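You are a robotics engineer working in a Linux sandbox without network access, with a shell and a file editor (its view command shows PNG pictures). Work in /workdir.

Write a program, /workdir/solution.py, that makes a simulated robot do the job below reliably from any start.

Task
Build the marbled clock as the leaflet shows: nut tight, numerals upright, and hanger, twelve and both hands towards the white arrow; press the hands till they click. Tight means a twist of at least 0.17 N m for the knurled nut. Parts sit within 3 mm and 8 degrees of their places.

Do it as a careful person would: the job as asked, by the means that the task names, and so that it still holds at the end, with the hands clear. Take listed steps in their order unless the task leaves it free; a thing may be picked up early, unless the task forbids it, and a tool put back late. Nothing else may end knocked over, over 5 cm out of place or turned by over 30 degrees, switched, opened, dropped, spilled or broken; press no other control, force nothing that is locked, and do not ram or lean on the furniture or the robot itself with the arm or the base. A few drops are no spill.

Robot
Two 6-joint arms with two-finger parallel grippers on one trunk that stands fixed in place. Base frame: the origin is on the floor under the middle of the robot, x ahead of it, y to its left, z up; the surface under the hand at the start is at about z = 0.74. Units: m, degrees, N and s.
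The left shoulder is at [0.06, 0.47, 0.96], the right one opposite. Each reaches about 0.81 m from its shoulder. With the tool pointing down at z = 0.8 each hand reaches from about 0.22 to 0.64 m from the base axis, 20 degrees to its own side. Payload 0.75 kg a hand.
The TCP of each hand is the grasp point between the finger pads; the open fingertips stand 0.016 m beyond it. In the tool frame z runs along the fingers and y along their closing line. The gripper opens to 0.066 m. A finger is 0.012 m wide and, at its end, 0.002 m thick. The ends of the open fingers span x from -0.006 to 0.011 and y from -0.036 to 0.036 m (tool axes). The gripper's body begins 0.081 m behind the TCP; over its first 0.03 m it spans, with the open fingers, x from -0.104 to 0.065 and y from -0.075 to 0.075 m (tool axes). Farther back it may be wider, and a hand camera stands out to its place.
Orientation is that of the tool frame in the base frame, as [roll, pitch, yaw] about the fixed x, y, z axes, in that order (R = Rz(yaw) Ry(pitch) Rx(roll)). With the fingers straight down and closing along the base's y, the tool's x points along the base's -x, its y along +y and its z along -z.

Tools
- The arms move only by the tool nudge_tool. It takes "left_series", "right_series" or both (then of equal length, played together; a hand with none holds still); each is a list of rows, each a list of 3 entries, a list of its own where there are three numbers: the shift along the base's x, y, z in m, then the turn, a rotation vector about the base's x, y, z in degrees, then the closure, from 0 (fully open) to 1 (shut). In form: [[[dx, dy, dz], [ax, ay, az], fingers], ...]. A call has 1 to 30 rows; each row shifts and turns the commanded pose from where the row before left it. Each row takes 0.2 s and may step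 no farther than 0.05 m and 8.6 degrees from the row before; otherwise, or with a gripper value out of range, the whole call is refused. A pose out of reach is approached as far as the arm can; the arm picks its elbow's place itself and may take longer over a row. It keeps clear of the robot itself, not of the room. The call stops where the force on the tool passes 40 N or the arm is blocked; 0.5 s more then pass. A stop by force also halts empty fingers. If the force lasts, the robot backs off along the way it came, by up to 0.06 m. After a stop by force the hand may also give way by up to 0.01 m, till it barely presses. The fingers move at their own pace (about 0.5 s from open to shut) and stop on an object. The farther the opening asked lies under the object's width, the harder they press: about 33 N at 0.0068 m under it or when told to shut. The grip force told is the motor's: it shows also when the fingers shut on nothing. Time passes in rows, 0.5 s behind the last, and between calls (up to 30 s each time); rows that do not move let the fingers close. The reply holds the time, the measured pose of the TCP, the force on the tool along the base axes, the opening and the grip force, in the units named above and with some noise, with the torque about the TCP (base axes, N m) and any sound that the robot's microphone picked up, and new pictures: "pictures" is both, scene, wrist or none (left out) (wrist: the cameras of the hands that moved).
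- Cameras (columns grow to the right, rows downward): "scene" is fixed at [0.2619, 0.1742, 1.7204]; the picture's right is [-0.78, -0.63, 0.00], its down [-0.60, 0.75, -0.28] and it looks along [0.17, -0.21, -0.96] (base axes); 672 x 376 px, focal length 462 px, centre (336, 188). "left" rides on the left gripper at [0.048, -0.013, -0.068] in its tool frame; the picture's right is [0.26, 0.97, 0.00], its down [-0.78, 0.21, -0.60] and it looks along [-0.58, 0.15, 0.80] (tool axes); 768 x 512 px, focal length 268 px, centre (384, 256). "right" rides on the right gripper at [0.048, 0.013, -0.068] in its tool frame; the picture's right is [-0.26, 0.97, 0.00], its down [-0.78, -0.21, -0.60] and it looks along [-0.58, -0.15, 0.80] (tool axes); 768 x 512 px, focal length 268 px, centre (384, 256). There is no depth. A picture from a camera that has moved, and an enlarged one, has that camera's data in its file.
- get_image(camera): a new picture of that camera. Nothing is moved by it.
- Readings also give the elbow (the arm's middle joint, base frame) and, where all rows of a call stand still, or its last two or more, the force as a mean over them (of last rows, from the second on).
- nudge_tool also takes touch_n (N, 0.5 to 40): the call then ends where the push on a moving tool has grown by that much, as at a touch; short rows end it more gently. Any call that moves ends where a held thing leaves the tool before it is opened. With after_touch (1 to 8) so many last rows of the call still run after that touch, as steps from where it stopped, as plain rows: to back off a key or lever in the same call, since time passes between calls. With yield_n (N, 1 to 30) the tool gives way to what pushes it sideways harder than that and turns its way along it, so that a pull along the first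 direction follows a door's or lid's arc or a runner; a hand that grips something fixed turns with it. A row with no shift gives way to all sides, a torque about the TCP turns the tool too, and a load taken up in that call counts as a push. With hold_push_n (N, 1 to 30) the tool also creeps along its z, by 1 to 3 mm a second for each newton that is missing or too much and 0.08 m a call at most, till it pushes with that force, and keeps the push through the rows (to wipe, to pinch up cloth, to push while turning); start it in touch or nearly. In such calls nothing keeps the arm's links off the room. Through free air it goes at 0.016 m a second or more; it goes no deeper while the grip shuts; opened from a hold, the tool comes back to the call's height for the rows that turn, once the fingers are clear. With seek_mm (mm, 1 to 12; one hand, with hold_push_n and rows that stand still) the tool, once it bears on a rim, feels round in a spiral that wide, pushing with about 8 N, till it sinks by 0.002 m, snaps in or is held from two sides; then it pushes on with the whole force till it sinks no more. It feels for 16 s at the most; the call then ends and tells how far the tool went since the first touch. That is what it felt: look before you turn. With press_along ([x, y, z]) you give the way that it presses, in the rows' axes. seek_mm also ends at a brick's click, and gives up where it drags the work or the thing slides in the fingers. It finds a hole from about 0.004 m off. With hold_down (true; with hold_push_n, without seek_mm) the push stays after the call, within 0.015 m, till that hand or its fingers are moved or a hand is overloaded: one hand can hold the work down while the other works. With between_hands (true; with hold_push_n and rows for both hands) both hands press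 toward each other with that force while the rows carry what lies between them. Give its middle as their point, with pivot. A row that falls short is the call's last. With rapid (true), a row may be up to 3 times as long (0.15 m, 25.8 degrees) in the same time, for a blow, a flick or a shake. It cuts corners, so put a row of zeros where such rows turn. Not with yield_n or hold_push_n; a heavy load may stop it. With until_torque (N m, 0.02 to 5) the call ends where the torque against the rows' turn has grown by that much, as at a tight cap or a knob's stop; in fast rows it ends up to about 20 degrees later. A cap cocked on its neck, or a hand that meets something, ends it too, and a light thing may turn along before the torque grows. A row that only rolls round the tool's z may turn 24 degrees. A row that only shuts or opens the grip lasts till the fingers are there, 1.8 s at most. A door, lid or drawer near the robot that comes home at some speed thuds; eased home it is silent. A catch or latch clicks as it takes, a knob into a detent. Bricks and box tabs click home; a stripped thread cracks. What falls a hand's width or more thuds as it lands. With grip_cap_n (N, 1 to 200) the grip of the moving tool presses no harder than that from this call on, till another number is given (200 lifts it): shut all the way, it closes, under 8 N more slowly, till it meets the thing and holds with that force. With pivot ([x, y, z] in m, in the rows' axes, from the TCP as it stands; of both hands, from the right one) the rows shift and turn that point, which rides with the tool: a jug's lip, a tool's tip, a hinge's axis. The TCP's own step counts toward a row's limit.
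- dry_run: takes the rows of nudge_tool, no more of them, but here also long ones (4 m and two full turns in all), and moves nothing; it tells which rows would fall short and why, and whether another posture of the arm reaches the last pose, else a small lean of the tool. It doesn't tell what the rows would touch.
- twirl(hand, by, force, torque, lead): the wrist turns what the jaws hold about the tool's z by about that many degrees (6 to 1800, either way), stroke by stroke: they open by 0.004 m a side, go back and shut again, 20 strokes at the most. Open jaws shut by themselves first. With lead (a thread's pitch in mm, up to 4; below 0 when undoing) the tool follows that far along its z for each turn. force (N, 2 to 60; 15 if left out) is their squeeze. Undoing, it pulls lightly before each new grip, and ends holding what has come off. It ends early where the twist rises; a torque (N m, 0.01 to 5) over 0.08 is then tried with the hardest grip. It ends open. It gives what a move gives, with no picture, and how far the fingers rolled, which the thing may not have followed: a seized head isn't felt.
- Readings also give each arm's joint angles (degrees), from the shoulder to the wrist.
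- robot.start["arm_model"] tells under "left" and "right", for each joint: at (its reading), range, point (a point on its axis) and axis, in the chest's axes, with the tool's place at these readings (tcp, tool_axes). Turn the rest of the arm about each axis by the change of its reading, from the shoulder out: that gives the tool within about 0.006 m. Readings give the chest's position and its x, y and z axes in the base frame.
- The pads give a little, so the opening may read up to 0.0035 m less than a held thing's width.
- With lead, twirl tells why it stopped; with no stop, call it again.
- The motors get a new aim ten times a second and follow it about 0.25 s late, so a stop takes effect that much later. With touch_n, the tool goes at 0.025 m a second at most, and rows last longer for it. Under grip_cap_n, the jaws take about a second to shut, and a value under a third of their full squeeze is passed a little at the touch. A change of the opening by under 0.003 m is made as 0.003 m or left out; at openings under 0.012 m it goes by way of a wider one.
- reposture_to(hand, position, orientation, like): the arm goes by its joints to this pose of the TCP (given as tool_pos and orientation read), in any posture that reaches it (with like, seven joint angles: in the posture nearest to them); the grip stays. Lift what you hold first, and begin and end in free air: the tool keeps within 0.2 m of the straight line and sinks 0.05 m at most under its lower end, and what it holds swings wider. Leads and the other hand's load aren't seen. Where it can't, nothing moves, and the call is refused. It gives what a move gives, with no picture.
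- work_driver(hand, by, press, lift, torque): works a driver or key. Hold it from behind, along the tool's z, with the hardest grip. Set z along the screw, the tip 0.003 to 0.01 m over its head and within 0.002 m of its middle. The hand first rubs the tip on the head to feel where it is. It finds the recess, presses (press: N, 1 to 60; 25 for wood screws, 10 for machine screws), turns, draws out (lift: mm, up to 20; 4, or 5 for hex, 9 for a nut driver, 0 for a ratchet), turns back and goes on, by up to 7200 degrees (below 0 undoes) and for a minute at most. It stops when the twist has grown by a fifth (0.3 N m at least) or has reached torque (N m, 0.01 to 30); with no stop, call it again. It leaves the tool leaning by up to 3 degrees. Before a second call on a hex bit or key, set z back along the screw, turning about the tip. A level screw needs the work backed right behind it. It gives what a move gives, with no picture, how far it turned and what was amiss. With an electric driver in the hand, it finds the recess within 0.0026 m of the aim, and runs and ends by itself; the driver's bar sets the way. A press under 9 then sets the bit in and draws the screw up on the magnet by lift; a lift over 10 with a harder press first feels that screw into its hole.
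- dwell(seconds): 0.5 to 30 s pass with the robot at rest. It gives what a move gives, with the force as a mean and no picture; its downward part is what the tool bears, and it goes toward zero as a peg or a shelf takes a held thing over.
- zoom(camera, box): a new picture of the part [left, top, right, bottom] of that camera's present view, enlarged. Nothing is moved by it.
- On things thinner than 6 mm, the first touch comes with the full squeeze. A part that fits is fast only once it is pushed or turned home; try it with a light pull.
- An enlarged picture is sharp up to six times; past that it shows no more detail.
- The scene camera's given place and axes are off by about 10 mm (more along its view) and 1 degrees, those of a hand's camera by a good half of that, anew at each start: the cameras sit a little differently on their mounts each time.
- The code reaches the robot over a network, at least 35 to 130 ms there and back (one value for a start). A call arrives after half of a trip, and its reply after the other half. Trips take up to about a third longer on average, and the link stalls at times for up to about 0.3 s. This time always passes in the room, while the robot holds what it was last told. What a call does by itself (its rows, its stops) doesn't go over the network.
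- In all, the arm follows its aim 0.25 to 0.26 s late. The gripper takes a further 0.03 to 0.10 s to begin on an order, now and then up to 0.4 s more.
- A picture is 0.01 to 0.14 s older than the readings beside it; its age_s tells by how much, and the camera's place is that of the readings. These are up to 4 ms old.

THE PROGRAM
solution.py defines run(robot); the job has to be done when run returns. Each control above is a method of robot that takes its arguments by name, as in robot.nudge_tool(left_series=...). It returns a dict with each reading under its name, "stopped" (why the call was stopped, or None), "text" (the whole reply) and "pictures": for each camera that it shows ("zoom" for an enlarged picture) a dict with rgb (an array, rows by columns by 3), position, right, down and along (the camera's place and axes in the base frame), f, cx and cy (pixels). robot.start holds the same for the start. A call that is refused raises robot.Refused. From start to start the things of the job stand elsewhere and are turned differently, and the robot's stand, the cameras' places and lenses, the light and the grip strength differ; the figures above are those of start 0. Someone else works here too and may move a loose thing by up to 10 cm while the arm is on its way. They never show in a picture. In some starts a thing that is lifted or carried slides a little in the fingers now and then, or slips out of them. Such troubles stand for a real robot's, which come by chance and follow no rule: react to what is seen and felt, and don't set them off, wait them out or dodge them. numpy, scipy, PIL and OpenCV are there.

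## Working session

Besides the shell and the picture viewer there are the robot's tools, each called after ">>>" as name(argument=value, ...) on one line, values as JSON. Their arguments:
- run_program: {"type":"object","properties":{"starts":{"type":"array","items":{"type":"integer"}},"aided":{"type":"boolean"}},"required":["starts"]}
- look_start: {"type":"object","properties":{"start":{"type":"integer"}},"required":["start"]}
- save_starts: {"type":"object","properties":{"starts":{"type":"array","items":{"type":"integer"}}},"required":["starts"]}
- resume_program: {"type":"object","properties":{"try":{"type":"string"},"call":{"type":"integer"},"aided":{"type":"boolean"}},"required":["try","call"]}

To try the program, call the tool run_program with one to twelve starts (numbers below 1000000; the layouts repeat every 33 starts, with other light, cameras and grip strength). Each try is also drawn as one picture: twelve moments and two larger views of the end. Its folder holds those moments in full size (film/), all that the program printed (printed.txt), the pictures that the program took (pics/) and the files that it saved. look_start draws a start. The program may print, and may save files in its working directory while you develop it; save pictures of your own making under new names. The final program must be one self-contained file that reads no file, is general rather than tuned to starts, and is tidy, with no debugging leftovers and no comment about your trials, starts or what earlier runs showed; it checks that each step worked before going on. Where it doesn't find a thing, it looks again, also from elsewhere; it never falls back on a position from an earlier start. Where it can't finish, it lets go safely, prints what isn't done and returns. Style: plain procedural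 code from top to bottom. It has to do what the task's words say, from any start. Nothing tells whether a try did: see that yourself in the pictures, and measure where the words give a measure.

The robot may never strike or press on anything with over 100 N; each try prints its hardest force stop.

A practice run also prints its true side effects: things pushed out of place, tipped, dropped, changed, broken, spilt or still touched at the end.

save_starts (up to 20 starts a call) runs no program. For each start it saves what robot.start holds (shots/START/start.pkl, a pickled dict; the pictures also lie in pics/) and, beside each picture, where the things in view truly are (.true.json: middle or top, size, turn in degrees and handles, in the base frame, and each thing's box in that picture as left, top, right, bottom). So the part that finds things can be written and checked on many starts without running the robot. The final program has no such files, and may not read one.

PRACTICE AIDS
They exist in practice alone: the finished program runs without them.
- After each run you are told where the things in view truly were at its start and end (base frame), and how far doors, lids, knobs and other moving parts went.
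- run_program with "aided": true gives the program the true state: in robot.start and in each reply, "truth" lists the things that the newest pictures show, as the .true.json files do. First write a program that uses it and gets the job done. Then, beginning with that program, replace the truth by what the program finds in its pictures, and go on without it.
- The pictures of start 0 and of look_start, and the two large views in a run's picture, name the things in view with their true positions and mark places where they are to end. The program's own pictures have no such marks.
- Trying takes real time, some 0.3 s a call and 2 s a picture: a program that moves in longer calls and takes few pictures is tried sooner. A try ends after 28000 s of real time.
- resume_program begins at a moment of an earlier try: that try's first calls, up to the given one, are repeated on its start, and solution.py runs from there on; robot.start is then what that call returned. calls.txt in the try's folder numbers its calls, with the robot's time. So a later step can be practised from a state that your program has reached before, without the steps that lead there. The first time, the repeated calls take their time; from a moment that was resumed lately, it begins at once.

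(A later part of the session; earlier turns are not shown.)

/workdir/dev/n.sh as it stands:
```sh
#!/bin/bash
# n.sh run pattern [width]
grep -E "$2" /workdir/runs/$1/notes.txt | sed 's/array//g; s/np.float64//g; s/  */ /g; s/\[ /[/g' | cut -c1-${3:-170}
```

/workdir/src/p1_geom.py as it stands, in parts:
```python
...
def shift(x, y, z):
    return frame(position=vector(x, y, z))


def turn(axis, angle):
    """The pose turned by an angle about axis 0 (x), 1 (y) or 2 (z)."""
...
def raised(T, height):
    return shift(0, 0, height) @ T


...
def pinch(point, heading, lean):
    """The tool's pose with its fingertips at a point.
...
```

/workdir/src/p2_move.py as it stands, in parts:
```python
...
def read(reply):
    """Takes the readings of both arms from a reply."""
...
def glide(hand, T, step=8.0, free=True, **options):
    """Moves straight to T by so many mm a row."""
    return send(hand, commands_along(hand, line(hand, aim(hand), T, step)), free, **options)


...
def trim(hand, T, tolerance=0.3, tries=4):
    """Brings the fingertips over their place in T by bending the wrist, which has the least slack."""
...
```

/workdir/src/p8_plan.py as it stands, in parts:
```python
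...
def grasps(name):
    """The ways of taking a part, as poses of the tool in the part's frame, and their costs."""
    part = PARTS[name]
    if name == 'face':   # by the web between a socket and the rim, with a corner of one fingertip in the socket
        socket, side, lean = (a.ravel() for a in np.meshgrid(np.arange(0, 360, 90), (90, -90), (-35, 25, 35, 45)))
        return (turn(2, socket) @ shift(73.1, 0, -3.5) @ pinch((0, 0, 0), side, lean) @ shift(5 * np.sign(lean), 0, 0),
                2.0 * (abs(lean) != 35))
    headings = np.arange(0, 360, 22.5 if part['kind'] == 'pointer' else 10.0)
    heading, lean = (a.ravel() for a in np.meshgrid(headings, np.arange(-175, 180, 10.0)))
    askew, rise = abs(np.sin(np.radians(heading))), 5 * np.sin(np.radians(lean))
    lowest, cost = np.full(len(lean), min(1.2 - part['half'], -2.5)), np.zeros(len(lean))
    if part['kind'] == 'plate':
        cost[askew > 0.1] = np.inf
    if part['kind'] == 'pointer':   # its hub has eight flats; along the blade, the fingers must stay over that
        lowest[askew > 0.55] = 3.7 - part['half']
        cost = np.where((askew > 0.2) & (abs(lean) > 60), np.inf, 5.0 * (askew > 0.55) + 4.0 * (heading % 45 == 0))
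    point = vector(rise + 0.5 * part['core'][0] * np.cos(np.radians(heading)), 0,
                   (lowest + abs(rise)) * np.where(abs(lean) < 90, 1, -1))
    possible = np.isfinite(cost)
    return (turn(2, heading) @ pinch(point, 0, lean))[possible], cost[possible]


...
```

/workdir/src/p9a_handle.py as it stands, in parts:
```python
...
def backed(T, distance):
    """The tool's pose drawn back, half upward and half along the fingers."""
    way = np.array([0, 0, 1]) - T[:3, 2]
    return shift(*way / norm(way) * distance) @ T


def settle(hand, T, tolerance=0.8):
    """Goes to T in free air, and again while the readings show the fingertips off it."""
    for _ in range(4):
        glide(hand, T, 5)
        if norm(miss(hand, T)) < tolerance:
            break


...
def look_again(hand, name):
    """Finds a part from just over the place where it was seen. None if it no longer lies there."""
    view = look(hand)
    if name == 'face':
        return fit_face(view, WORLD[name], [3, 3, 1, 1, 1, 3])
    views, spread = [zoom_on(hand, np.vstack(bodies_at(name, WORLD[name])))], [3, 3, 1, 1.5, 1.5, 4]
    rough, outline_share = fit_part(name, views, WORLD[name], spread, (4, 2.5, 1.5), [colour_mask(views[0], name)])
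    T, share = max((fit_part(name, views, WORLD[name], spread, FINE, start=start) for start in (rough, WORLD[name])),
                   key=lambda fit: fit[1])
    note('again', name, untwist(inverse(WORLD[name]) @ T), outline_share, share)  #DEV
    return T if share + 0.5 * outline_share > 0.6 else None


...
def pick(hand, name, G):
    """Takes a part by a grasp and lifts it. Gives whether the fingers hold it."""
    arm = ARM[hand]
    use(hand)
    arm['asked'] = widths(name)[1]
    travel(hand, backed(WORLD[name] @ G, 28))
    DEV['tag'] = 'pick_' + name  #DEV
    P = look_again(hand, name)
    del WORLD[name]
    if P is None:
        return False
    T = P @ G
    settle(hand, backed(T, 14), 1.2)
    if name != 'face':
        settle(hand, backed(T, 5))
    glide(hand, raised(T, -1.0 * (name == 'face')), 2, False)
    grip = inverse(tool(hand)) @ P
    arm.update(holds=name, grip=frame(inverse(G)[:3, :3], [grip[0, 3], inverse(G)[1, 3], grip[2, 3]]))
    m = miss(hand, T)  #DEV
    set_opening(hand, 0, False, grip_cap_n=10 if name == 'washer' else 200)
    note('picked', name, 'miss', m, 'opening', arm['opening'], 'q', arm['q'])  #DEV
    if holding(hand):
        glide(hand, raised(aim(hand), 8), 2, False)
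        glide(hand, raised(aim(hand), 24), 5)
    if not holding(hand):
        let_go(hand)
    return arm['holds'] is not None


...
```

```bash
cd /workdir && cat src/p3_calib.py
```

```text
# ---------------------------------------------------------------- pictures

def camera_pose(picture):
    """The camera's pose in the base frame, as the picture gives it."""
    axes = np.array([picture['right'], picture['down'], picture['along']]).T
    return frame(Rotation.from_matrix(axes).as_matrix(), np.array(picture['position']) * 1000)


def project(view, points, camera=None):
    """The pixels (whole numbers at their middles) at which a view shows some points."""
    X = apply(inverse(view['camera'] if camera is None else camera), points)
    return X[..., :2] / np.maximum(X[..., 2:], 5.0) * view['f'] + view['centre']


def on_level(view, pixels, z):
    """The points at height z that a view shows at some pixels."""
    pixels = (np.asarray(pixels, float) - view['centre']) / view['f']
    rays = np.concatenate([pixels, np.ones_like(pixels[..., :1])], -1) @ view['camera'][:3, :3].T
    eye = view['camera'][:3, 3]
    return eye + rays * (z - eye[2]) / np.minimum(rays[..., 2:], -0.05)


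def sample(image, pixels, outside=0):
    """An image's values at rows of pixels."""
    pixels = np.asarray(pixels, np.float32)
    flat = pixels.reshape(-1, pixels.shape[-2], 2)
    values = cv2.remap(image, flat[..., 0], flat[..., 1], cv2.INTER_LINEAR, borderValue=(outside,) * 3)
    return values.reshape(pixels.shape[:-1] + image.shape[2:])


def blur(image, sigma):
    return cv2.GaussianBlur(image, (0, 0), sigma)


def paint(mask, pixels, value=1):
    """Fills the convex hull of some pixels."""
    corners = np.round(np.clip(pixels, -20000, 20000) * 16).astype(np.int32)
    cv2.fillConvexPoly(mask, cv2.convexHull(corners), value, shift=4)


def grown(mask, radius):
    disc = cv2.getStructuringElement(cv2.MORPH_ELLIPSE, (2 * radius + 1, 2 * radius + 1))
    return cv2.dilate(mask.astype(np.uint8), disc) > 0


def make_view(picture, camera, gains=1.0):
    return {'rgb': np.minimum(picture['rgb'] * gains, 255).astype(np.float32), 'f': picture['f'], 'camera': camera,
            'centre': np.array([picture['cx'], picture['cy']]) - 0.5,
            'hidden': np.zeros(picture['rgb'].shape[:2], np.uint8)}


def hide_fingers(view, hand):
    """Marks the part of a hand's view that its own fingers cover."""
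    view['hidden'][:] = 0
    for side in (1, -1):
        hull = finger_hull(ARM[hand]['opening'], side, 75)
        hull[4:] += [[dx, side * dy, 0] for dx in (-3, 3) for dy in (-2, 2)]
        root = (FINGER_ROOT + [0, ARM[hand]['opening'] / 2, 0]) * [1, side, 1]
        for part in (hull, root):
            paint(view['hidden'], project(view, part, ARM[hand]['mount']))
    view['hidden'] = grown(view['hidden'], int(view['f'] / 110)).astype(np.uint8)


def snap(hand, box=None):
    """A new picture of a hand's camera, or an enlarged part of one, placed by the arm's calibration."""
    arm = ARM[hand]
    if box is None:
        reply = STATE['robot'].get_image(camera=hand)
    else:
        reply = STATE['robot'].zoom(camera=hand, box=box)
    picture = reply['pictures'][hand if box is None else 'zoom']
    arm['q'] = backward(hand, camera_pose(picture) @ inverse(arm['given_mount']))
    view = make_view(picture, tool(hand) @ arm['mount'], arm['gains'])
    view.update(hand=hand, q=arm['q'], held=arm['holds'])
    hide_fingers(view, hand)
    keep(view, reply)  #DEV
    return view


def ramp(x, zero, one):
    return np.clip((x - zero) / (one - zero), 0, 1)


def chroma(rgb):
    """The logarithms of red and of blue over green; shade doesn't change them."""
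    logs = np.log(rgb + 8)
    return logs[..., 0] - logs[..., 1], logs[..., 2] - logs[..., 1]


def greenness(rgb):
    """1 on the board, 0 on whatever is grey, brown or blue."""
    red, blue = chroma(rgb)
    return ramp(red + blue, -0.14, -0.26) * ramp(red, 0.05, 0.0) * ramp(blue, -0.02, -0.07)


def blueness(rgb):
    return np.clip(((rgb[..., 2] - rgb[..., 0]) / (rgb.sum(-1) + 30) - 0.04) / 0.04, 0, 1) * (rgb[..., 2] > rgb[..., 1])


def darkness(rgb):
    return np.clip((105 - rgb.max(-1)) / 30, 0, 1)


# ---------------------------------------------------------------- fitting models to pictures

def solve_pose(misfit, x, prior, scale, rounds=3):
    """Robust Gauss-Newton steps for a small vector with a prior about zero.

    Gives the vector and the information that the misfits hold about it.
    """
    for _ in range(rounds):
        r = misfit(x)
        J = np.array([(misfit(x + 0.02 * e) - r) / 0.02 for e in np.eye(len(x))]).T
        weights = 1 / (1 + (r / scale) ** 2) / (2 * scale) ** 2
        information = J.T @ (J * weights[:, None])
        x = x - np.linalg.solve(information + prior, J.T @ (r * weights) + prior @ x)
    return x, information


def match_regions(image, known, pixels_for, wanted, x, prior, sigmas):
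    """Shifts a model until a 0..1 image has the wanted values at its points, from blurred to sharp."""
    for sigma in sigmas:
        weight = blur(known.astype(np.float32), sigma)
        soft = blur((image * known).astype(np.float32), sigma) / np.maximum(weight, 0.02)
        for _ in range(3):
            seen = sample(weight, pixels_for(x)) > 0.6
            x, _ = solve_pose(lambda v: (sample(soft, pixels_for(v)) - wanted(sigma, x))[seen], x, prior, 0.3, 1)
    return x


def search_edges(view, pixels, normals, reach, image=None):
    """Looks along the normals for the strongest edge, or for the steepest fall of a 0..1 image.

    Gives the edges' pixels and which of them were found.
    """
    offsets = np.arange(-reach - 2.5, reach + 2.6, 0.5)
    lines = pixels[:, None] + offsets[:, None] * normals[:, None]
    if image is None:
        strength = norm(ndimage.gaussian_filter1d(sample(view['rgb'], lines), 1.0, axis=1, order=1)) / 4
    else:
        strength = -ndimage.gaussian_filter1d(sample(image, lines), 1.6, axis=1, order=1) / 0.05
    strength *= 1 - 0.3 * (offsets / offsets[0]) ** 2
    strength[sample(view['hidden'], lines, 1) > 0] = 0
    strength[:, :4] = strength[:, -4:] = 0
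    best = np.clip(strength.argmax(1), 1, len(offsets) - 2)
    a, b, c = (strength[np.arange(len(best)), best + k] for k in (-1, 0, 1))
    offset = offsets[best] + 0.25 * np.clip((a - c) / np.minimum(a - 2 * b + c, -1e-6), -2, 2)
    return pixels + offset[:, None] * normals, (b > 1) & (a > 0) & (c > 0)


def outline(view, hulls, camera, spacing=3.0):
    """Points on the outline of some convex bodies as a camera sees them, and the outward normals there."""
    shadows = [project(view, hull, camera).astype(np.float32) for hull in hulls]
    orders = [cv2.convexHull(shadow, returnPoints=False).ravel() for shadow in shadows]
    points, normals = [], []
    for hull, shadow, order in zip(hulls, shadows, orders):
        closed = np.r_[order, order[0]]
        sides = np.diff(shadow[closed], axis=0)
        ends = np.r_[0, np.cumsum(norm(sides) + 1e-6)]
        along = np.arange(spacing / 2, ends[-1], max(spacing, ends[-1] / 150))
        k = np.searchsorted(ends, along) - 1
        t = ((along - ends[k]) / (ends[k + 1] - ends[k]))[:, None]
        X = hull[closed[k]] * (1 - t) + hull[closed[k + 1]] * t
        n = np.c_[sides[k, 1], -sides[k, 0]] / (norm(sides[k])[:, None] + 1e-6)
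        beside = project(view, X, camera) + 1.5 * n
        free = np.ones(len(X), bool)
        for other, other_order in zip(shadows, orders):
            if other is not shadow:
                corners = other[other_order]
                e = np.roll(corners, -1, 0) - corners
                out = ((beside[:, None] - corners) * np.c_[e[:, 1], -e[:, 0]]).sum(-1) / (norm(e) + 1e-6)
                free &= out.max(1) > 0.5
        points.append(X[free])
        normals.append(n[free])
    return np.vstack(points), np.vstack(normals)


# ---------------------------------------------------------------- the board and the arms' calibration

TABLE, BOARD, RACK_TOP, POST_TOP, SHAFT_TOP = 740.0, 752.0, 762.1, 773.1, 807.0
FACE_RADIUS, FACE_THICKNESS, FACE_TOP, SOCKET_RADIUS, SOCKET_HALF = 80.0, 8.0, 782.0, 62.0, 4.2


def rim(corners, spacing, hole=False):
    """Points along the upper edge of a level polygon, each with the direction of the open side."""
    points, outward = [], []
    for a, b in zip(corners, np.roll(corners, -1, 0)):
        count = max(1, int(norm(b - a) / spacing))
        for t in (np.arange(count) + 1) / (count + 1):
            points.append(a + (b - a) * t)
            outward.append(np.cross(b - a, [0, 0, -1 if hole else 1]) / norm(b - a))
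    return np.hstack([points, outward])


def round_rim(radius, z, count, x=0.0, y=0.0, hole=False):
    return np.hstack([ring(radius, z, count, x, y), ring(-1 if hole else 1, 0, count)])


BOARD_RIM = rim(rectangle(-159.5, 159.5, -299.5, 299.5, BOARD), 9)
RACK_RIMS = np.vstack(
    [rim(rectangle(6, 34, -283, -123, RACK_TOP), 6)]
    + [rim(rectangle(15.3, 24.7, -144.7 - 42 * i, -135.3 - 42 * i, RACK_TOP), 3, True) for i in range(4)])
CRADLE_RIMS = np.vstack(
    [[p for p in rim(rectangle(-45, 45, -45, 45, 764.5), 4) if abs(p[:2]).min() < 34]]
    + [round_rim(8, POST_TOP, 16, x, y) for x in (-46.7, 46.7) for y in (-46.7, 46.7)])
FACE_RIM = round_rim(FACE_RADIUS, 0, 120)
SOCKET_RIMS = np.vstack([rim(apply(turn(2, a) @ shift(SOCKET_RADIUS, 0, 0), rectangle(
    -SOCKET_HALF, SOCKET_HALF, -SOCKET_HALF, SOCKET_HALF, 0)), 2, True) for a in (0, 90, 180, 270)])

# The spread of an arm's errors: stand, joints, tool, and the rest that changes from pose to pose.
ERROR_SPREAD = np.array([25] * 2 + [5] + [0.3] * 3 + [2.5] * 6 + [0.7] * 3 + [0.6] * 3 + [0.5] * 3 + [0.15] * 3)


def moved_rims(rims, T):
    return np.hstack([apply(T, rims[:, :3]), rims[:, 3:] @ T[:3, :3].T])


def rim_normals(view, rims, camera):
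    ahead = rims[:, :3] + 0.1 * np.cross(rims[:, 3:], [0, 0, 1])
    along = project(view, ahead, camera) - project(view, rims[:, :3], camera)
    return np.c_[along[:, 1], -along[:, 0]] / (norm(along)[:, None] + 1e-9)


def rim_edges(view, rims, camera, reach, image=None):
    """Finds the rims that a camera sees clear of their own side walls: points, pixels and normals."""
    X, outward = rims[:, :3], rims[:, 3:]
    pixels, normals = project(view, X, camera), rim_normals(view, rims, camera)
    sight = camera[:3, 3] - X
    wall = (sight * outward).sum(1) / sight[:, 2] ** 2 * 8 * view['f']
    edges, found = search_edges(view, pixels, normals, reach, image)
    found &= ((wall < 0) | (wall > reach + 2.5) | (image is not None)) & (sight @ camera[:3, 2] < -20)
    return X[found], edges[found], normals[found]


def fixed_edges(view, camera, reach):
    """Finds the edges whose places on the board are known at this stage."""
    fixtures = RACK_RIMS if STATE['face_on'] else np.vstack([RACK_RIMS, CRADLE_RIMS])
    found = (rim_edges(view, BOARD_RIM, camera, reach, (view['rgb'][..., 1] - view['rgb'][..., 0]) / 30),
             rim_edges(view, fixtures, camera, reach))
    return [np.vstack(both) for both in zip(*found)]


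def match_board(view, camera_for, prior, sigmas):
    """Lays the board roughly over the green of a picture."""
    xs, ys = np.arange(-220, 221, 8.0), np.arange(-360, 361, 8.0)
    X = np.stack(np.broadcast_arrays(xs[:, None], ys[None, :], BOARD), -1)
    x, y = X[..., 0], X[..., 1]
    green = (abs(x) < 160) & (abs(y) < 300) & (np.maximum(abs(x), abs(y)) > 48)
    green &= (abs(x - 20) > 14) | (abs(y + 203) > 80)
    known = (view['hidden'] == 0) & (darkness(view['rgb']) < 0.5)

    def wanted(sigma, v):
        eye = camera_for(v)[:3, 3]
        face = eye + (np.array([0, 205, 786]) - eye) * (eye[2] - BOARD) / (eye[2] - 786)
        model = green & (np.hypot(x - face[0], y - face[1]) > FACE_RADIUS * (eye[2] - BOARD) / (eye[2] - 786))
        return blur(model.astype(np.float32), sigma * (eye[2] - BOARD) / view['f'] / 8)

    return match_regions(greenness(view['rgb']), known, lambda v: project(view, X, camera_for(v)), wanted,
                         np.zeros(len(prior)), prior, sigmas)


def find_board(pictures):
    """Places the green board roughly, from what all cameras show of the table."""
    xs, ys = np.arange(0, 900, 10.0), np.arange(-700, 800, 10.0)
    X = vector(xs[None, :], ys[:, None], BOARD)
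    votes = np.zeros(X.shape[:2], np.float32)
    for camera, picture in pictures.items():
        view = make_view(picture, camera_pose(picture))
        rgb = blur(view['rgb'], 1.5)
        vote = (2 * greenness(rgb) - 1) * (1 - darkness(rgb)) * (1 - blueness(rgb))
        votes += sample(vote, project(view, X)) * (1.0 if camera == 'scene' else 0.3)
    choices = []
    for angle in np.arange(-20, 21, 1.0):
        x, y, _ = np.moveaxis(apply(turn(2, -angle), X[35:116, 15:76] - X[75, 45]), -1, 0)
        beyond = np.maximum(abs(x) - 160, abs(y) - 300)
        pattern = np.clip(-beyond / 10, -1, 1) * (beyond < 50)
        scores = cv2.filter2D(votes, -1, pattern.astype(np.float32), borderType=cv2.BORDER_CONSTANT)
        choices.append((scores.max(), angle, X.reshape(-1, 3)[scores.argmax()]))
    score, angle, middle = max(choices, key=lambda choice: choice[0])
    note('board', score, angle, middle)  #DEV
    STATE['board_from_base'] = inverse(shift(*middle[:2], 0) @ turn(2, angle))
    return score > 900


def calibrate_mount(hand):
    """Finds where a hand's camera truly sits, from the outline of the fingers before it."""
    arm = ARM[hand]
    view = snap(hand)
    view['hidden'][:] = 0
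    dark = darkness(view['rgb'])
    hulls = [finger_hull(arm['opening'], side) for side in (1, -1)]
    long_hulls = [finger_hull(arm['opening'], side, 40) for side in (1, -1)]
    model, near = np.zeros(dark.shape, np.float32), np.zeros(dark.shape, np.uint8)
    for hull, long_hull in zip(hulls, long_hulls):
        paint(model, project(view, long_hull, arm['given_mount']))
        paint(near, project(view, hull[:4], arm['given_mount']))
    rows, columns = np.nonzero(grown(near, 45)[::3, ::3])
    pixels = np.c_[columns, rows][None] * 3.0
    rays = np.concatenate([(pixels - view['centre']) / view['f'], np.ones((1, len(rows), 1))], -1)
    X = apply(arm['given_mount'], rays * apply(inverse(arm['given_mount']), TIP)[2])
    prior = np.diag(1 / np.array([6, 6, 6, 0.3, 0.3, 0.3]) ** 2)

    def mount_for(v):
        return arm['given_mount'] @ twist(np.r_[v, np.zeros(6 - len(v))])

    v = match_regions(dark, np.ones(dark.shape, bool), lambda v: project(view, X, mount_for(v)),
                      lambda sigma, v: sample(blur(model, sigma), pixels), np.zeros(3), prior[:3, :3], (20, 10, 4))
    v = np.r_[v, 0, 0, 0]
    for reach in (6, 3, 2):
        points, normals = outline(view, hulls, mount_for(v))
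        end = points[:, 2] > -4
        points, normals = points[end], normals[end]
        edges, found = search_edges(view, project(view, points, mount_for(v)), normals, reach,
                                    -view['rgb'].mean(-1) / 100)

        def misfit(v):
            return ((project(view, points, mount_for(v)) - edges) * normals).sum(1)[found]

        v, _ = solve_pose(misfit, v, prior, reach / 6)
    note('mount', hand, v, found.mean(), np.median(abs(misfit(v))))  #DEV
    if (abs(misfit(v)) < 0.7).sum() < 0.6 * len(points):
        return False
    arm['mount'] = mount_for(v)
    return True


def balance_colours(view):
    """Sets a camera's gains so that the board has its own green and the table is grey."""
    pixels = project(view, vector(np.arange(-150, 151, 6)[None], np.arange(-290, 100, 6)[:, None], BOARD))
    colours = sample(blur(view['rgb'], 1), pixels)
    red, blue = (np.median(c) for c in chroma(colours[greenness(colours) > 0.5]))
    gains = ARM[view['hand']]['gains'] * np.exp([-0.155 - red, 0, -0.17 - blue])
    ARM[view['hand']]['gains'] = gains / gains.min()


def look(hand):
    """Takes a picture and refines the arm's calibration by the board's edges in it."""
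    view = snap(hand)
    calibrate(view)
    return view


def board_may_have_slid(distance):
    """Widens both arms' doubt of where the board lies."""
    for arm in ARM.values():
        arm['P'][:6, :6] += np.diag([distance, distance, 0, 0, 0, distance / 8]) ** 2


def place_camera(view, expected, prior, v, reaches):
    """Shifts a camera till the board's edges lie over those in its view.

    Gives how many edges then agree, their share, the shift and the information about it.
    """
    for reach in reaches:
        X, edges, normals = fixed_edges(view, expected @ twist(v), reach)
        if len(X) < 25:
            return 0, 0.0, v, None

        def misfit(v):
            return ((project(view, X, expected @ twist(v)) - edges) * normals).sum(1)

        v, information = solve_pose(misfit, v, prior, reach / 5)
    good = abs(misfit(v)) < 0.6
    return good.sum(), good.mean(), v, information


def calibrate(view, lost=False):
    """One step of a Kalman filter over an arm's errors; gives whether the picture fitted.

    Where it doesn't, the filter may have lost its way, and is tried again with its first doubts.
    """
    hand, q = view['hand'], view['q']
    arm = ARM[hand]
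    fading = np.ones(24)
    fading[18:] = np.exp(-norm((q - arm['seen_at']) / [8, 8, 8, 20, 20, 30]) - 0.1)
    x = arm['x'] * fading
    P = arm['P'] * np.outer(fading, fading) + np.diag(ERROR_SPREAD ** 2 * (1 - fading ** 2 + 0.5 * lost))

    def offset(x):
        return untwist(inverse(expected) @ tool_at(hand, q, x) @ arm['mount'])

    def jacobian(x):
        return np.array([(offset(x + 0.05 * e) - offset(x)) / 0.05 for e in np.eye(24)]).T

    expected = tool_at(hand, q, x) @ arm['mount']
    J = jacobian(x)
    spread = J @ P @ J.T
    prior = np.linalg.inv(spread)
    doubt = np.sqrt(np.trace(spread[3:, 3:]) + np.trace(spread[:3, :3]) / 9)
    starts = [np.zeros(6)] + [match_board(view, lambda v: expected @ twist(v), prior, sigmas)
                              for sigmas in ((24, 12, 6, 3), (8, 4)) if doubt > 1.2]
    count, share, v, information = max((place_camera(view, expected, prior, v, (8, 5, 3, 2) if doubt > 0.8 else (4, 2.5, 2))
                                        for v in starts), key=lambda fit: fit[0])
    note('calib', hand, count, share, v, v @ prior @ v, doubt, lost)  #DEV
    if share < 0.6 or doubt > 1.5 and (count < 100 or share < 0.7):
        return not lost and calibrate(view, lost=True)
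    measured = v + np.linalg.solve(information + 1e-6 * prior, prior @ v)
    noise = np.linalg.inv(information / 2 + 1e-6 * prior) + np.diag([0.1] * 3 + [0.04] * 3) ** 2
    new = x
    for _ in range(3):
        J = jacobian(new)
        gain = P @ J.T @ np.linalg.inv(J @ P @ J.T + noise)
        new = x + gain @ (measured - offset(new) - J @ (x - new))
    arm['x'], arm['P'], arm['seen_at'] = new, P - gain @ J @ P, q
    arm['errors'] = arm_errors(hand, new)
    view['camera'] = tool_at(hand, q) @ arm['mount']
    return True


def wake_up(robot):
    """Reads the start, finds the board and parks both arms."""
    STATE.clear()
    WORLD.clear()
    STATE.update(robot=robot, face_on=False, board_from_base=np.eye(4), leaflet=(shift(185, 0, TABLE), 330),
                 clicked=set(), random=np.random.default_rng(0))
    for hand in SIDE:
        ARM[hand] = {'x': np.zeros(24), 'P': np.diag(ERROR_SPREAD ** 2), 'seen_at': np.zeros(6), 'asked': WIDEST,
                     'parked': False, 'slack': np.zeros(6), 'lag': np.zeros(6), 'holds': None, 'gains': 1.0}
    read(robot.start)
    for hand, arm in ARM.items():
        assume_command(hand, arm['q'], False)
        arm['given_mount'] = arm['mount'] = inverse(arm['read']) @ camera_pose(robot.start['pictures'][hand])
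        arm['errors'] = arm_errors(hand, arm['x'])
        arm['lens'] = {'f': robot.start['pictures'][hand]['f'], 'centre': np.array([383.5, 255.5])}
    for hand in SIDE:
        park(hand)
    found = find_board(robot.start['pictures']) or find_board(
        {camera: robot.get_image(camera=camera)['pictures'][camera] for camera in ('scene', 'left', 'right')})
    for hand, arm in ARM.items():
        arm['errors'] = arm_errors(hand, arm['x'])
    return found
```

```bash
cd /workdir && cat src/p5_see.py
```

```text
# ---------------------------------------------------------------- seeing the small parts

# Per colour: the range of its hue (the bearing of its chroma) and its least strength.
HUES = {'red': (-25, 15, 0.5), 'green': (-135, -108, 0.4), 'yellow': (-102, -62, 0.36), 'orange': (-98, -58, 0.3),
        'brass': (-112, -62, 0.36), 'wood': (-62, -42, 0.33)}
ARROW = np.array([[91, -14, BOARD], [91, 14, BOARD], [121, 0, BOARD]])


def hue_mask(rgb, colour):
    tint = vector(*chroma(rgb))
    low, high, least = HUES[colour]
    mask = (bearing(tint) > low) & (bearing(tint) < high) & (norm(tint) > least)
    return mask | (rgb[..., :2].min(-1) > 250) if colour == 'brass' else mask


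def grey_mask(view, rgb, colour):
    """Where a view is grey, and lighter or darker than the board or the table about it."""
    red, blue = chroma(rgb)
    grey = (red > -0.085) & (red < 0.09) & (blue > -0.2) & (blue < 0.16) & (view['hidden'] == 0)
    x, y, _ = np.moveaxis(on_level(view, vector(*np.indices(grey.shape)[::-1]), BOARD), -1, 0)
    on_board = (abs(x) < 159.5) & (abs(y) < 299.5)
    table = ~on_board & grey & (x > -195) & (x < 230) & (abs(y) < 330)
    light, green = rgb[..., 1], on_board & (greenness(rgb) > 0.5)
    board_light = np.percentile(light[green], 70) if green.sum() > 500 else 150
    sigma = 20 * view['f'] / (view['camera'][2, 3] - BOARD) / 8
    around = [cv2.resize(blur(np.float32(a[::8, ::8]), sigma), grey.shape[::-1]) for a in (light * table, table)]
    table_light = (around[0] + 0.01 * board_light) / (around[1] + 0.008)
    if colour == 'black':
        dark = (rgb.max(-1) < 0.33 * board_light) & (red < 0.15)
        return dark | grey & np.where(on_board, light < board_light, light < 0.6 * table_light)
    least = 0.55 * board_light
    return grey & np.where(on_board, light > least, light > np.minimum(1.1 * table_light, 250))


def colour_mask(view, name):
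    """1 where a view has a part's colour, 0 where it hasn't, and a half where that can't be told."""
    rgb, colour = blur(view['rgb'], 0.8), PARTS[name]['colour']
    mask = hue_mask(rgb, colour) if colour in HUES else grey_mask(view, rgb, colour)
    unknown = view['hidden'].copy()
    if colour in ('white', 'steel', 'brass') and not view['held']:
        paint(unknown, project(view, ARROW))
    mask = ndimage.binary_fill_holes(mask & (unknown == 0))
    return np.where(unknown > 0, 0.5, mask).astype(np.float32)


def pixels_per_mm(view, point):
    return view['f'] / apply(inverse(view['camera']), point)[2]


def face_rims(name, eye):
    """The edges of the flat side that a part turns to an eye, which is given in the part's frame."""
    part = PARTS[name]
    z = np.sign(eye[2]) * part['half']
    rims = [round_rim(radius, z, 16, x, hole=True) for x, radius in part['holes']]
    if part['kind'] != 'plate':
        rims.append(round_rim(part['radius'] - (0.8 if part['kind'] == 'peg' and z > 0 else 0), z, 48))
    return np.vstack(rims) if abs(eye[2]) > 0.3 * norm(eye) else np.zeros((0, 6))


def part_edges(view, name, T, reach, mask=None):
    """Finds a part's edges within so many mm of a pose: by its outline in a mask, or else all of them by contrast.

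    Gives the points in the part's frame, the edges' pixels, their normals and which were found.
    """
    camera, bodies = inverse(T) @ view['camera'], PARTS[name]['bodies']
    scale = pixels_per_mm(view, T[:3, 3])
    points, normals = outline(view, bodies, camera, scale)
    if PARTS[name]['kind'] == 'peg':
        points, normals = points[points[:, 2] > -4.51], normals[points[:, 2] > -4.51]
    rims = face_rims(name, camera[:3, 3])
    if mask is None and len(rims):
        points, normals = np.vstack([points, rims[:, :3]]), np.vstack([normals, rim_normals(view, rims, camera)])
    pixels = project(view, points, camera)
    seen = sample(view['hidden'] if mask is None else np.uint8(mask == 0.5), pixels[None], 1)[0] == 0
    if seen.sum() < 8:
        return points[:0], pixels[:0], normals[:0], seen[:0]
    edges, found = search_edges(view, pixels[seen], normals[seen], max(reach * scale, 1.5), mask)
    return points[seen], edges, normals[seen], found


def fit_part(name, views, guess, spread, reaches, masks=None, axes=np.eye(4), start=None):
    """Lays a part's edges over those in some views. Gives its pose and the share of edges that agree.

    The spread tells how far the guess may be off along and about the axes.
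    """
    prior = np.diag(1 / np.asarray(spread, float) ** 2)
    about = frame(axes[:3, :3], guess[:3, 3])
    rest = inverse(about) @ guess
    v = np.zeros(6) if start is None else untwist(inverse(about) @ start @ inverse(rest))
    scales = [pixels_per_mm(view, guess[:3, 3]) for view in views]
    if min(scales) < 0:
        return guess, 0.0
    for reach in reaches:
        matches = [part_edges(view, name, about @ twist(v) @ rest, reach, mask)
                   for view, mask in zip(views, masks or [None] * len(views))]

        def misfit(v):
            T = about @ twist(v) @ rest
            return np.concatenate([((project(view, apply(T, points)) - edges) * normals).sum(1)[found] / scale
                                   for view, scale, (points, edges, normals, found) in zip(views, scales, matches)])

        v, _ = solve_pose(misfit, v, prior, reach / 3, 2)
    count = sum(len(match[0]) for match in matches)
    return about @ twist(v) @ rest, (abs(misfit(v)) < reaches[-1] / 2).sum() / max(count, 30 * len(views))


def gap_under(name, T, heights):
    """How far a part is from resting on what is under it; on the clock that can't be told."""
    if norm(T[:2, 3]) < (FACE_RADIUS if STATE['face_on'] else 30):
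        return 0.0
    points = np.vstack(bodies_at(name, T) + [T[:3, 3] - [0, 0, PARTS[name]['half']]])
    return (points[:, 2] - height_under(heights, points)).min()


def attitudes(name):
    """Ways in which a part might lie, each with all its turns about the vertical that must be told apart."""
    kind, yaws = PARTS[name]['kind'], turn(2, np.arange(0, 360, 4.0))
    if kind == 'plate':
        return [yaws]
    if kind == 'pointer':
        return [yaws @ turn(1, 8 * abs(np.sin(np.radians(roll)))) @ turn(0, roll) for roll in range(0, 360, 45)]
    return [turn(2, [yaw]) @ turn(1, tilt) for tilt, step in ((0, 360), (22, 60), (43, 30), (66, 30), (88, 24))
            for yaw in range(0, 360, step)]


def stem_evidence(views, T):
    """From -1 to 1: whether a peg's stem shows where this pose puts it in sight."""
    votes = []
    for view in views:
        eye = apply(inverse(T), view['camera'][:3, 3])
        colours = sample(view['rgb'], project(view, apply(T, rectangle(-2, 2, -2, 2, -10)))[None])
        votes.append((2 * hue_mask(colours, 'wood').mean() - 1) * (eye[2] < 0.3 * norm(eye)))
    return np.mean(votes)


def squared(T):
    """The pose made level or upright, where it is nearly so."""
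    axis = np.cross(T[:3, 2], [0, 0, 1]) + 1e-9
    excess = (slope(T[:3, 2]) + 45) % 90 - 45
    return frame((twist(np.r_[0, 0, 0, axis / norm(axis) * excess * (abs(excess) < 13)]) @ T)[:3, :3], T[:3, 3])


def search_part(name, views, around):
    """Finds how a part lies near a place, in views from two sides. Gives its pose and a score, 0 if it isn't there."""
    part, heights = PARTS[name], height_map(set(WORLD) - {'face'})
    masks = [colour_mask(view, name) for view in views]
    coarse, fine = ([blur(mask, sigma * pixels_per_mm(view, around)) for view, mask in zip(views, masks)]
                    for sigma in (0.5 * part['radius'], 1.0))

    def cover(images, points):
        return sum(sample(image, project(view, points)) for view, image in zip(views, images))

    steps = np.arange(-26, 27, 1.0)
    grid = around * [1, 1, 0] + vector(steps[:, None, None], steps[:, None], np.arange(742, 805, 1.0))
    core = grid.reshape(-1, 3)[cover(coarse, grid).argmax()]
    places = shift(*(core + 3 * np.array(list(itertools.product((0, -1, 1), repeat=3)))).T)
    skin = part['skin']
    rough = []
    for turns in attitudes(name):
        guesses = (places[:, None] @ turns @ shift(*-part['core'])).reshape(-1, 4, 4)
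        guess = guesses[cover(fine, apply(guesses, skin)).mean(-1).argmax()]
        rough.append(fit_part(name, views, guess, [6, 6, 6, 2, 2, 4], (4, 2.5, 1.5), masks))
    tries = []
    for T, outline_share in rough[:1] + sorted(rough[1:], key=lambda fit: -fit[1])[:7]:
        for T in [T, T @ turn(0, 180)] if part['kind'] == 'peg' else [T]:
            T, share = fit_part(name, views, T, [2, 2, 2, 6, 6, 6], (1.5, 1.0, 0.7, 0.5))
            stem = stem_evidence(views, T) if part['kind'] == 'peg' else 0
            afloat = max(abs(gap_under(name, T, heights)) - 2, 0)
            tries.append((share + 0.5 * outline_share + 0.2 * stem - 0.03 * afloat, share, outline_share, T))
    score, share, outline_share, T = max(tries, key=lambda entry: entry[0])
    square, square_share = fit_part(name, views, squared(T), [2, 2, 2, 0.1, 0.1, 6], (1.5, 1.0, 0.7, 0.5))
    if square_share > share - 0.1:
        T = square
    gap = gap_under(name, T, heights)
    T = raised(T, -gap * (abs(gap) < 4))
    note('search', name, T[:3, 3], 'tilt', slope(T[:3, 2]), 'outline', outline_share, 'share', share, 'gap', gap, square_share, score)  #DEV
    return T, score * (score > 0.75 and share > 0.4 and outline_share > 0.5)


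# The pegs' numerals in cells of 0.5 mm; the middle of the head lies under the ninth row.
NUMERALS = dict(zip(PEGS, zip(*(row.split() for row in """
......++.........+++++.... .....++++..... .....++++..... .....+++......
....####+.......#######+.. ...########... ....######+... ...+######+...
..+######......#########+. ..##########.. ...########+.. ..#########...
.+#######.....####+.+####. .+###...+###.. ..####..+###.. ..###+..####..
.###+####.....###+...+###. .+##+....###+. ..###....++... .+###....###..
.++..####.....+++....+###. .........###.. .+##+......... .###+....###+.
.....####............####. ........+###.. .###+..++..... .###+....+###.
.....####...........+###+. .....++####... .###+#####+... .####....####.
.....####..........+####.. .....####+.... .##########+.. .+###+..+####.
.....####.........+####... .....######... .####+..+###.. ..###########.
.....####........+####.... ........+###.. .###+....###+. ...######+###.
.....####.......#####..... .........+##+. .###+....+##+. ....++++.+##+.
.....####......+###+...... ..++.....+###. .+##+....+##+. .........###+.
.....####.....+###+....... .###+....####. .+###....###+. ..+++....###..
.....####.....####+++++++. .+###+..+###+. ..###+..+###.. ..###+..###+..
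.###########+.###########+ ..##########.. ..+########+.. ..#########...
.###########+.###########+ ...+#######... ...+######+... ...#######....
.+++++++++++..+++++++++++. .....++++..... ......+++..... .....+++......
.......................... .............. .............. ..............
.......................... .............. .............. ..............
.......................... .............. +++++++++++++. +++++++++++++.
.......................... .............. ############## ##############
.......................... .............. ############## ##############
""".strip().splitlines()))))


def read_numeral(name, views, T):
    """Turns a peg's pose about its axis until its x points up the numeral. Gives that and how well it matches."""
    views = [view for view in views if slope(apply(inverse(T), view['camera'][:3, 3]) - [0, 0, 4.5]) < 68]
    if not views:
        return T, 0.0
    images = [np.log(blur(view['rgb'][..., 1], 0.3 * pixels_per_mm(view, T[:3, 3])) + 10) for view in views]
    steps = 8.75 - 0.5 * np.arange(36)
    grid = vector(steps[:, None], steps, 4.5)
    inside = norm(grid[..., :2]) < 8.8
    x, y, _ = grid[inside].T
    shades = np.linalg.qr(np.array([x ** i * y ** j for i in range(4) for j in range(4 - i)]).T)[0]

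    def detail(values):
        values = values - values @ shades @ shades.T
        return values / (norm(values)[..., None] + 1e-6)

    cells = np.array([['.+#'.index(c) for c in row.center(36, '.')] for row in NUMERALS[name]], np.float32)
    ink = detail(blur(np.pad(cells, ((9, 4), (0, 0))), 0.7)[inside])

    def match(turns):
        points = apply(T @ shift(*np.indices((5, 5)).reshape(2, -1, 1) * 0.4 - 0.8, 0) @ turn(2, turns), grid[inside])
        return np.mean([abs(detail(sample(image, project(view, points))) @ ink).max(0)
                        for view, image in zip(views, images)], 0)

    turns = np.arange(0, 360, 6.0)
    turns = turns[match(turns).argmax()] + np.arange(-5, 5.1, 0.5)
    scores = match(turns)
    return T @ turn(2, turns[scores.argmax()]), scores.max()
```

```bash
cd /workdir && python3 - <<'E'
import re
p='src/p8_plan.py'; s=open(p).read()
s=s.replace("""        return (turn(2, socket) @ shift(73.1, 0, -3.5) @ pinch((0, 0, 0), side, lean) @ shift(5 * np.sign(lean), 0, 0),
                2.0 * (abs(lean) != 35))
""","""        web = turn(2, socket) @ shift(73.1, 0, -3.7) @ turn(1, 4) @ turn(2, side)
        return web @ pinch((0.5, 0, 0), 0, lean) @ shift(5 * np.sign(lean), 0, 0), 2.0 * (abs(lean) != 35)
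""")
open(p,'w').write(s)
p='src/p9a_handle.py'; s=open(p).read()
s=s.replace("""    settle(hand, backed(T, 14), 1.2)
    if name != 'face':
        settle(hand, backed(T, 5))
    glide(hand, raised(T, -1.0 * (name == 'face')), 2, False)
""","""    if name == 'face':
        settle(hand, raised(T, 7))
        trim(hand, raised(T, 7), 0.4)
    else:
        settle(hand, backed(T, 14), 1.2)
        settle(hand, backed(T, 5))
    glide(hand, T, 2, False)
""")
open(p,'w').write(s)
E
dev/n.sh 031_start8 "STEP|targets|check|plan" 200 | head -30; echo; dev/n.sh 031_start0 "STEP|targets|check|swing|stroke|REPLY" 230 | head -70
```

```text
 172.5 plan hanger left total 0.71 rest 0.25 lean 34.94 G [-2.18 0. 11.47] [-0. -1. 0.]
 192.1 targets hanger direct 0.25 staged 6.31 True
 218.2 pic 56 left check_hanger
 218.2 pic 57 left check_hanger
 220.5 pic 58 left check_hanger
 220.5 pic 59 left check_hanger
 220.5 check hanger [0.39 0.04 1.6 0.79 2.08 -0.3 ] share 0.72 match 1.0 offsets [0. 0.]
 220.5 STEP hanger True ('movement', ([0., 0., 780.]), 0.0, 0) ('hanger', ([0., 0., 770.]), 0.0, 0) ('face', ([0., 205., 786.]), 25.0, 0) ('hanger', ([0., 0., 770.]), 0.0, 0)
 220.5 plan washer right total 66.84 rest 66.03 lean 20.69 G [-6.77 -3.91 12.63] [0.5 -0.87 0. ]
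 246.6 targets washer direct inf staged 66.08 True
 278.1 plan washer right total 66.06 rest 66.03 lean 15.0 G [6.23 -0. 13.34] [0. 1. 0.]
 299.2 targets washer direct inf staged 66.05 True
 316.6 plan washer right total 66.06 rest 66.03 lean 14.99 G [2.13 5.85 13.34] [-0.94 0.34 0. ]
 336.3 targets washer direct inf staged 66.05 True
 354.8 plan washer right total 66.08 rest 66.03 lean 15.04 G [6.13 -1.08 13.34] [0.17 0.98 0. ]
 380.8 targets washer direct inf staged 66.04 True
 397.4 plan washer right total 66.12 rest 66.03 lean 14.97 G [5.39 3.11 13.34] [-0.5 0.87 0. ]
 417.1 targets washer direct inf staged 66.06 True
 433.8 plan washer right total 66.2 rest 66.03 lean 24.96 G [7.7 1.36 12.63] [-0.17 0.98 0. ]
 452.2 targets washer direct inf staged 66.09 True
 466.0 plan washer right total 66.07 rest 66.03 lean 24.98 G [3.91 6.77 12.63] [-0.87 0.5 0. ]
 503.0 plan washer right total 66.39 rest 66.03 lean 14.99 G [1.08 6.13 13.34] [-0.98 0.17 0. ]
 525.1 targets washer direct inf staged 66.08 True
 540.7 plan washer right total 66.12 rest 66.03 lean 15.05 G [4. -4.77 13.34] [0.77 0.64 0. ]
 567.0 targets washer direct inf staged 66.04 True
 581.4 plan washer right total 66.15 rest 66.03 lean 15.0 G [4. 4.77 13.34] [-0.77 0.64 0. ]
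 605.0 targets washer direct inf staged 66.07 True
 621.7 STEP washer False ('movement', ([0., 0., 780.]), 0.0, 0) ('hanger', ([0., 0., 770.]), 0.0, 0) ('face', ([0., 205., 786.]), 25.0, 0) ('washer', ([-121., -257., 753.]), -71.0, 0)

 345.4 targets hanger direct 0.03 staged 6.09 True
 387.1 pic 96 right check_hanger
 387.1 pic 97 right check_hanger
 389.6 pic 98 right check_hanger
 389.6 pic 99 right check_hanger
 389.6 check hanger [-0.5 -0.07 2.47 -3.16 2.21 -0.22] share 0.61 match 1.0 offsets [0. 0.]
 389.6 STEP hanger True ('movement', ([-1., -1., 780.]), 0.0, 0) ('hanger', ([0., 0., 770.]), 0.0, 0) ('face', ([0., 205., 786.]), 25.0, 0) ('hanger', ([0., 0., 770.]), 0.0, 0)
 409.7 targets washer direct 0.16 staged 66.16 True
 436.7 pic 105 right check_washer
 436.7 pic 106 right check_washer
 439.0 pic 107 right check_washer
 439.0 pic 108 right check_washer
 439.0 check washer [0.06 -0.98 1.26 -0.17 0.34 0.55] share 0.58 match 1.0 offsets [0. 0.]
 439.0 STEP washer True ('movement', ([-1., -1., 780.]), 0.0, 0) ('hanger', ([0.01, -1.49, 770. ]), 2.0, 0) ('face', ([0., 205., 786.]), 25.0, 0) ('washer', ([0., -1., 772.]), -155.0, 0)
 487.6 targets nut direct 0.03 staged 6.08 True
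 525.1 targets minute direct 0.15 staged 8.09 True
 573.3 targets face direct 0.41 staged inf True
 599.4 pic 135 left check_face
 599.4 STEP face True ('movement', ([-1., 1., 780.]), 0.0, 0) ('hanger', ([0.02, 1.27, 770. ]), 3.0, 0) ('face', ([-1., 1., 778.]), 1.0, 0) ('face', ([-1., 1., 778.]), 1.0, 0)
 619.9 REPLY right stopped in row 1 (right hand): the held thing left the tool; the commanded pose is now the measured one ['stopped in row 1 (right hand): the held thing left the tool; the commanded pose is now the measured one']
 655.0 targets nut direct 0.03 staged 6.09 True
 679.4 pic 147 right check_nut
 679.4 pic 148 right check_nut
 681.8 pic 149 right check_nut
 681.8 pic 150 right check_nut
 681.8 check nut [0.29 0.54 0.06 0.01 0.39 -9.61] share 0.94 match 1.0 offsets [-0.56 -0.16]
 681.8 STEP nut True ('movement', ([0., 0., 780.]), 0.0, 0) ('hanger', ([0.01, -1.49, 770. ]), 2.0, 0) ('face', ([0., -1., 778.]), 1.0, 0) ('nut', ([0., 0., 792.]), 140.0, 0)
 681.8 swing 3.3 right -345.0 10 0
 701.1 stroke 0 twists [0.09 0.11 0.08 0.09 0.1 0.05 0.1 0.07 0.05 0.07] rise -0.13 tips [0.07 -0.51 786.59] opening 22.2
 719.8 stroke 150 twists [0.1 0.15 0.19 0.14 0.14 0.11 0.15 0.15 0.14 0.11 0.13] rise 0.06 tips [0.68 0.11 787.37] opening 23.6
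 738.3 stroke 300 twists [0.16 0.11 0.08 0.09 0.12 0.15 0.09 0.1 0.12 0.08] rise -0.02 tips [-0.07 -0.42 786.79] opening 23.7
 756.8 stroke 450 twists [0.13 0.15 0.16 0.11 0.12 0.11 0.14 0.11 0.12 0.15] rise 0.07 tips [0.26 -0.15 786.2 ] opening 22.1
 778.9 stroke 600 twists [0.09 0.17 0.12 0.1 0.18 0.18 0.16 0.21 0.2 0.18 0.12 0.17] rise 0.06 tips [1.64 1.42 785.95] opening 22.2
 797.4 stroke 750 twists [0.15 0.15 0.18 0.11 0.12 0.09 0.18 0.12 0.14 0.16] rise 0.03 tips [0.83 -0.04 785.49] opening 23.7
 824.8 stroke 900 twists [0.13 0.16 0.19 0.22 0.23 0.23 0.25 0.24 0.2 0.27 0.25 0.29 0.33 0.23 0.28 0.29 0.25 0.28 0.3 0.33] rise 0.18 tips [0.57 0.14 783.64] opening 23.6
 845.0 stroke 1050 twists [0.14 0.16 0.14 0.13 0.14 0.11 0.08 0.14 0.07 0.14] rise -0.01 tips [-1.06 -1.78 786.04] opening 22.3
 867.7 stroke 1200 twists [0.12 0.16 0.22 0.16 0.2 0.21 0.21 0.14 0.22 0.24 0.21 0.18 0.11 0.2 ] rise 0.05 tips [1.29 1.16 786.2 ] opening 22.2
 887.0 stroke 1350 twists [0.1 0.09 0.15 0.13 0.1 0.08 0.16 0.12 0.12 0.13] rise -0.03 tips [0.53 -0.19 784.07] opening 23.7
 905.8 stroke 1500 twists [0.14 0.13 0.17 0.12 0.11 0.14 0.1 0.11 0.07 0.13] rise -0.03 tips [-0.17 -0.79 784.63] opening 23.4
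 926.1 stroke 1650 twists [0.14 0.13 0.15 0.14 0.16 0.14 0.24 0.19 0.08 0.2 ] rise 0.06 tips [-0.05 -0.64 783.2 ] opening 22.3
 943.9 stroke 1800 twists [0.14 0.13 0.08 0.15 0.12 0.17 0.13 0.19 0.11 0.12] rise -0.02 tips [0.13 -0.5 783.64] opening 23.6
 964.0 stroke 1950 twists [0.13 0.12 0.14 0.09 0.14 0.11 0.1 0.09 0.09 0.08] rise -0.05 tips [-0.01 -0.63 784.17] opening 23.6
 984.1 stroke 2100 twists [0.13 0.17 0.14 0.12 0.14 0.15 0.15 0.16 0.16 0.21] rise 0.08 tips [0.42 -0.63 783.09] opening 22.2
1000.8 stroke 2250 twists [0.13 0.13 0.13 0.15 0.18 0.08 0.29 0.39 0.45] rise 0.3 tips [0.14 0.37 784.59] opening 22.1
1014.2 stroke 2365 twists [0.29 0.27 0.14 0.1 0.43] rise 0.3 tips [-1.97 0.18 783.76] opening 22.1
1023.0 pic 152 right check_nut
1023.0 pic 153 right check_nut
1025.4 pic 154 right check_nut
1025.4 pic 155 right check_nut
1025.4 check nut [-0.31 0.19 -4.14 0.23 0.03 -1.5 ] share 0.85 match 1.0 offsets [-0.14 -0.02]
1025.4 STEP tight True ('movement', ([0., -1., 780.]), -1.0, 0) ('hanger', ([-1.38, -0.97, 770. ]), -128.0, 0) ('face', ([0., -1., 778.]), -133.0, 0)
1048.3 targets twelve direct 0.15 staged 6.09 True
1166.0 pic 165 right check_twelve
1166.0 pic 166 right check_twelve
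1168.3 pic 167 right check_twelve
1168.3 pic 168 right check_twelve
1168.3 check twelve [-1.04 0.05 -2.63 -0.92 0.23 -0.46] share 0.26 match 0.55 offsets [-0.25 0.05]
1205.0 targets twelve direct 0.03 staged 6.08 True
1320.0 pic 182 right check_twelve
1320.0 pic 183 right check_twelve
1322.1 pic 184 right check_twelve
1322.1 pic 185 right check_twelve
1322.1 check twelve [0.95 0.19 6.64 0.48 -0.19 -2.64] share 0.82 match 0.97 offsets [-0.09 -0.07]
1352.7 targets twelve direct 0.04 staged 6.1 True
1466.9 pic 195 right check_twelve
1466.9 pic 196 right check_twelve
1469.4 pic 197 right check_twelve
1469.4 pic 198 right check_twelve
1469.4 check twelve [-0.42 -1.66 6.15 0.57 -0.46 1.04] share 0.51 match 0.9 offsets [-0.23 -0.03]
1485.3 targets twelve direct 0.04 staged 6.1 True
```

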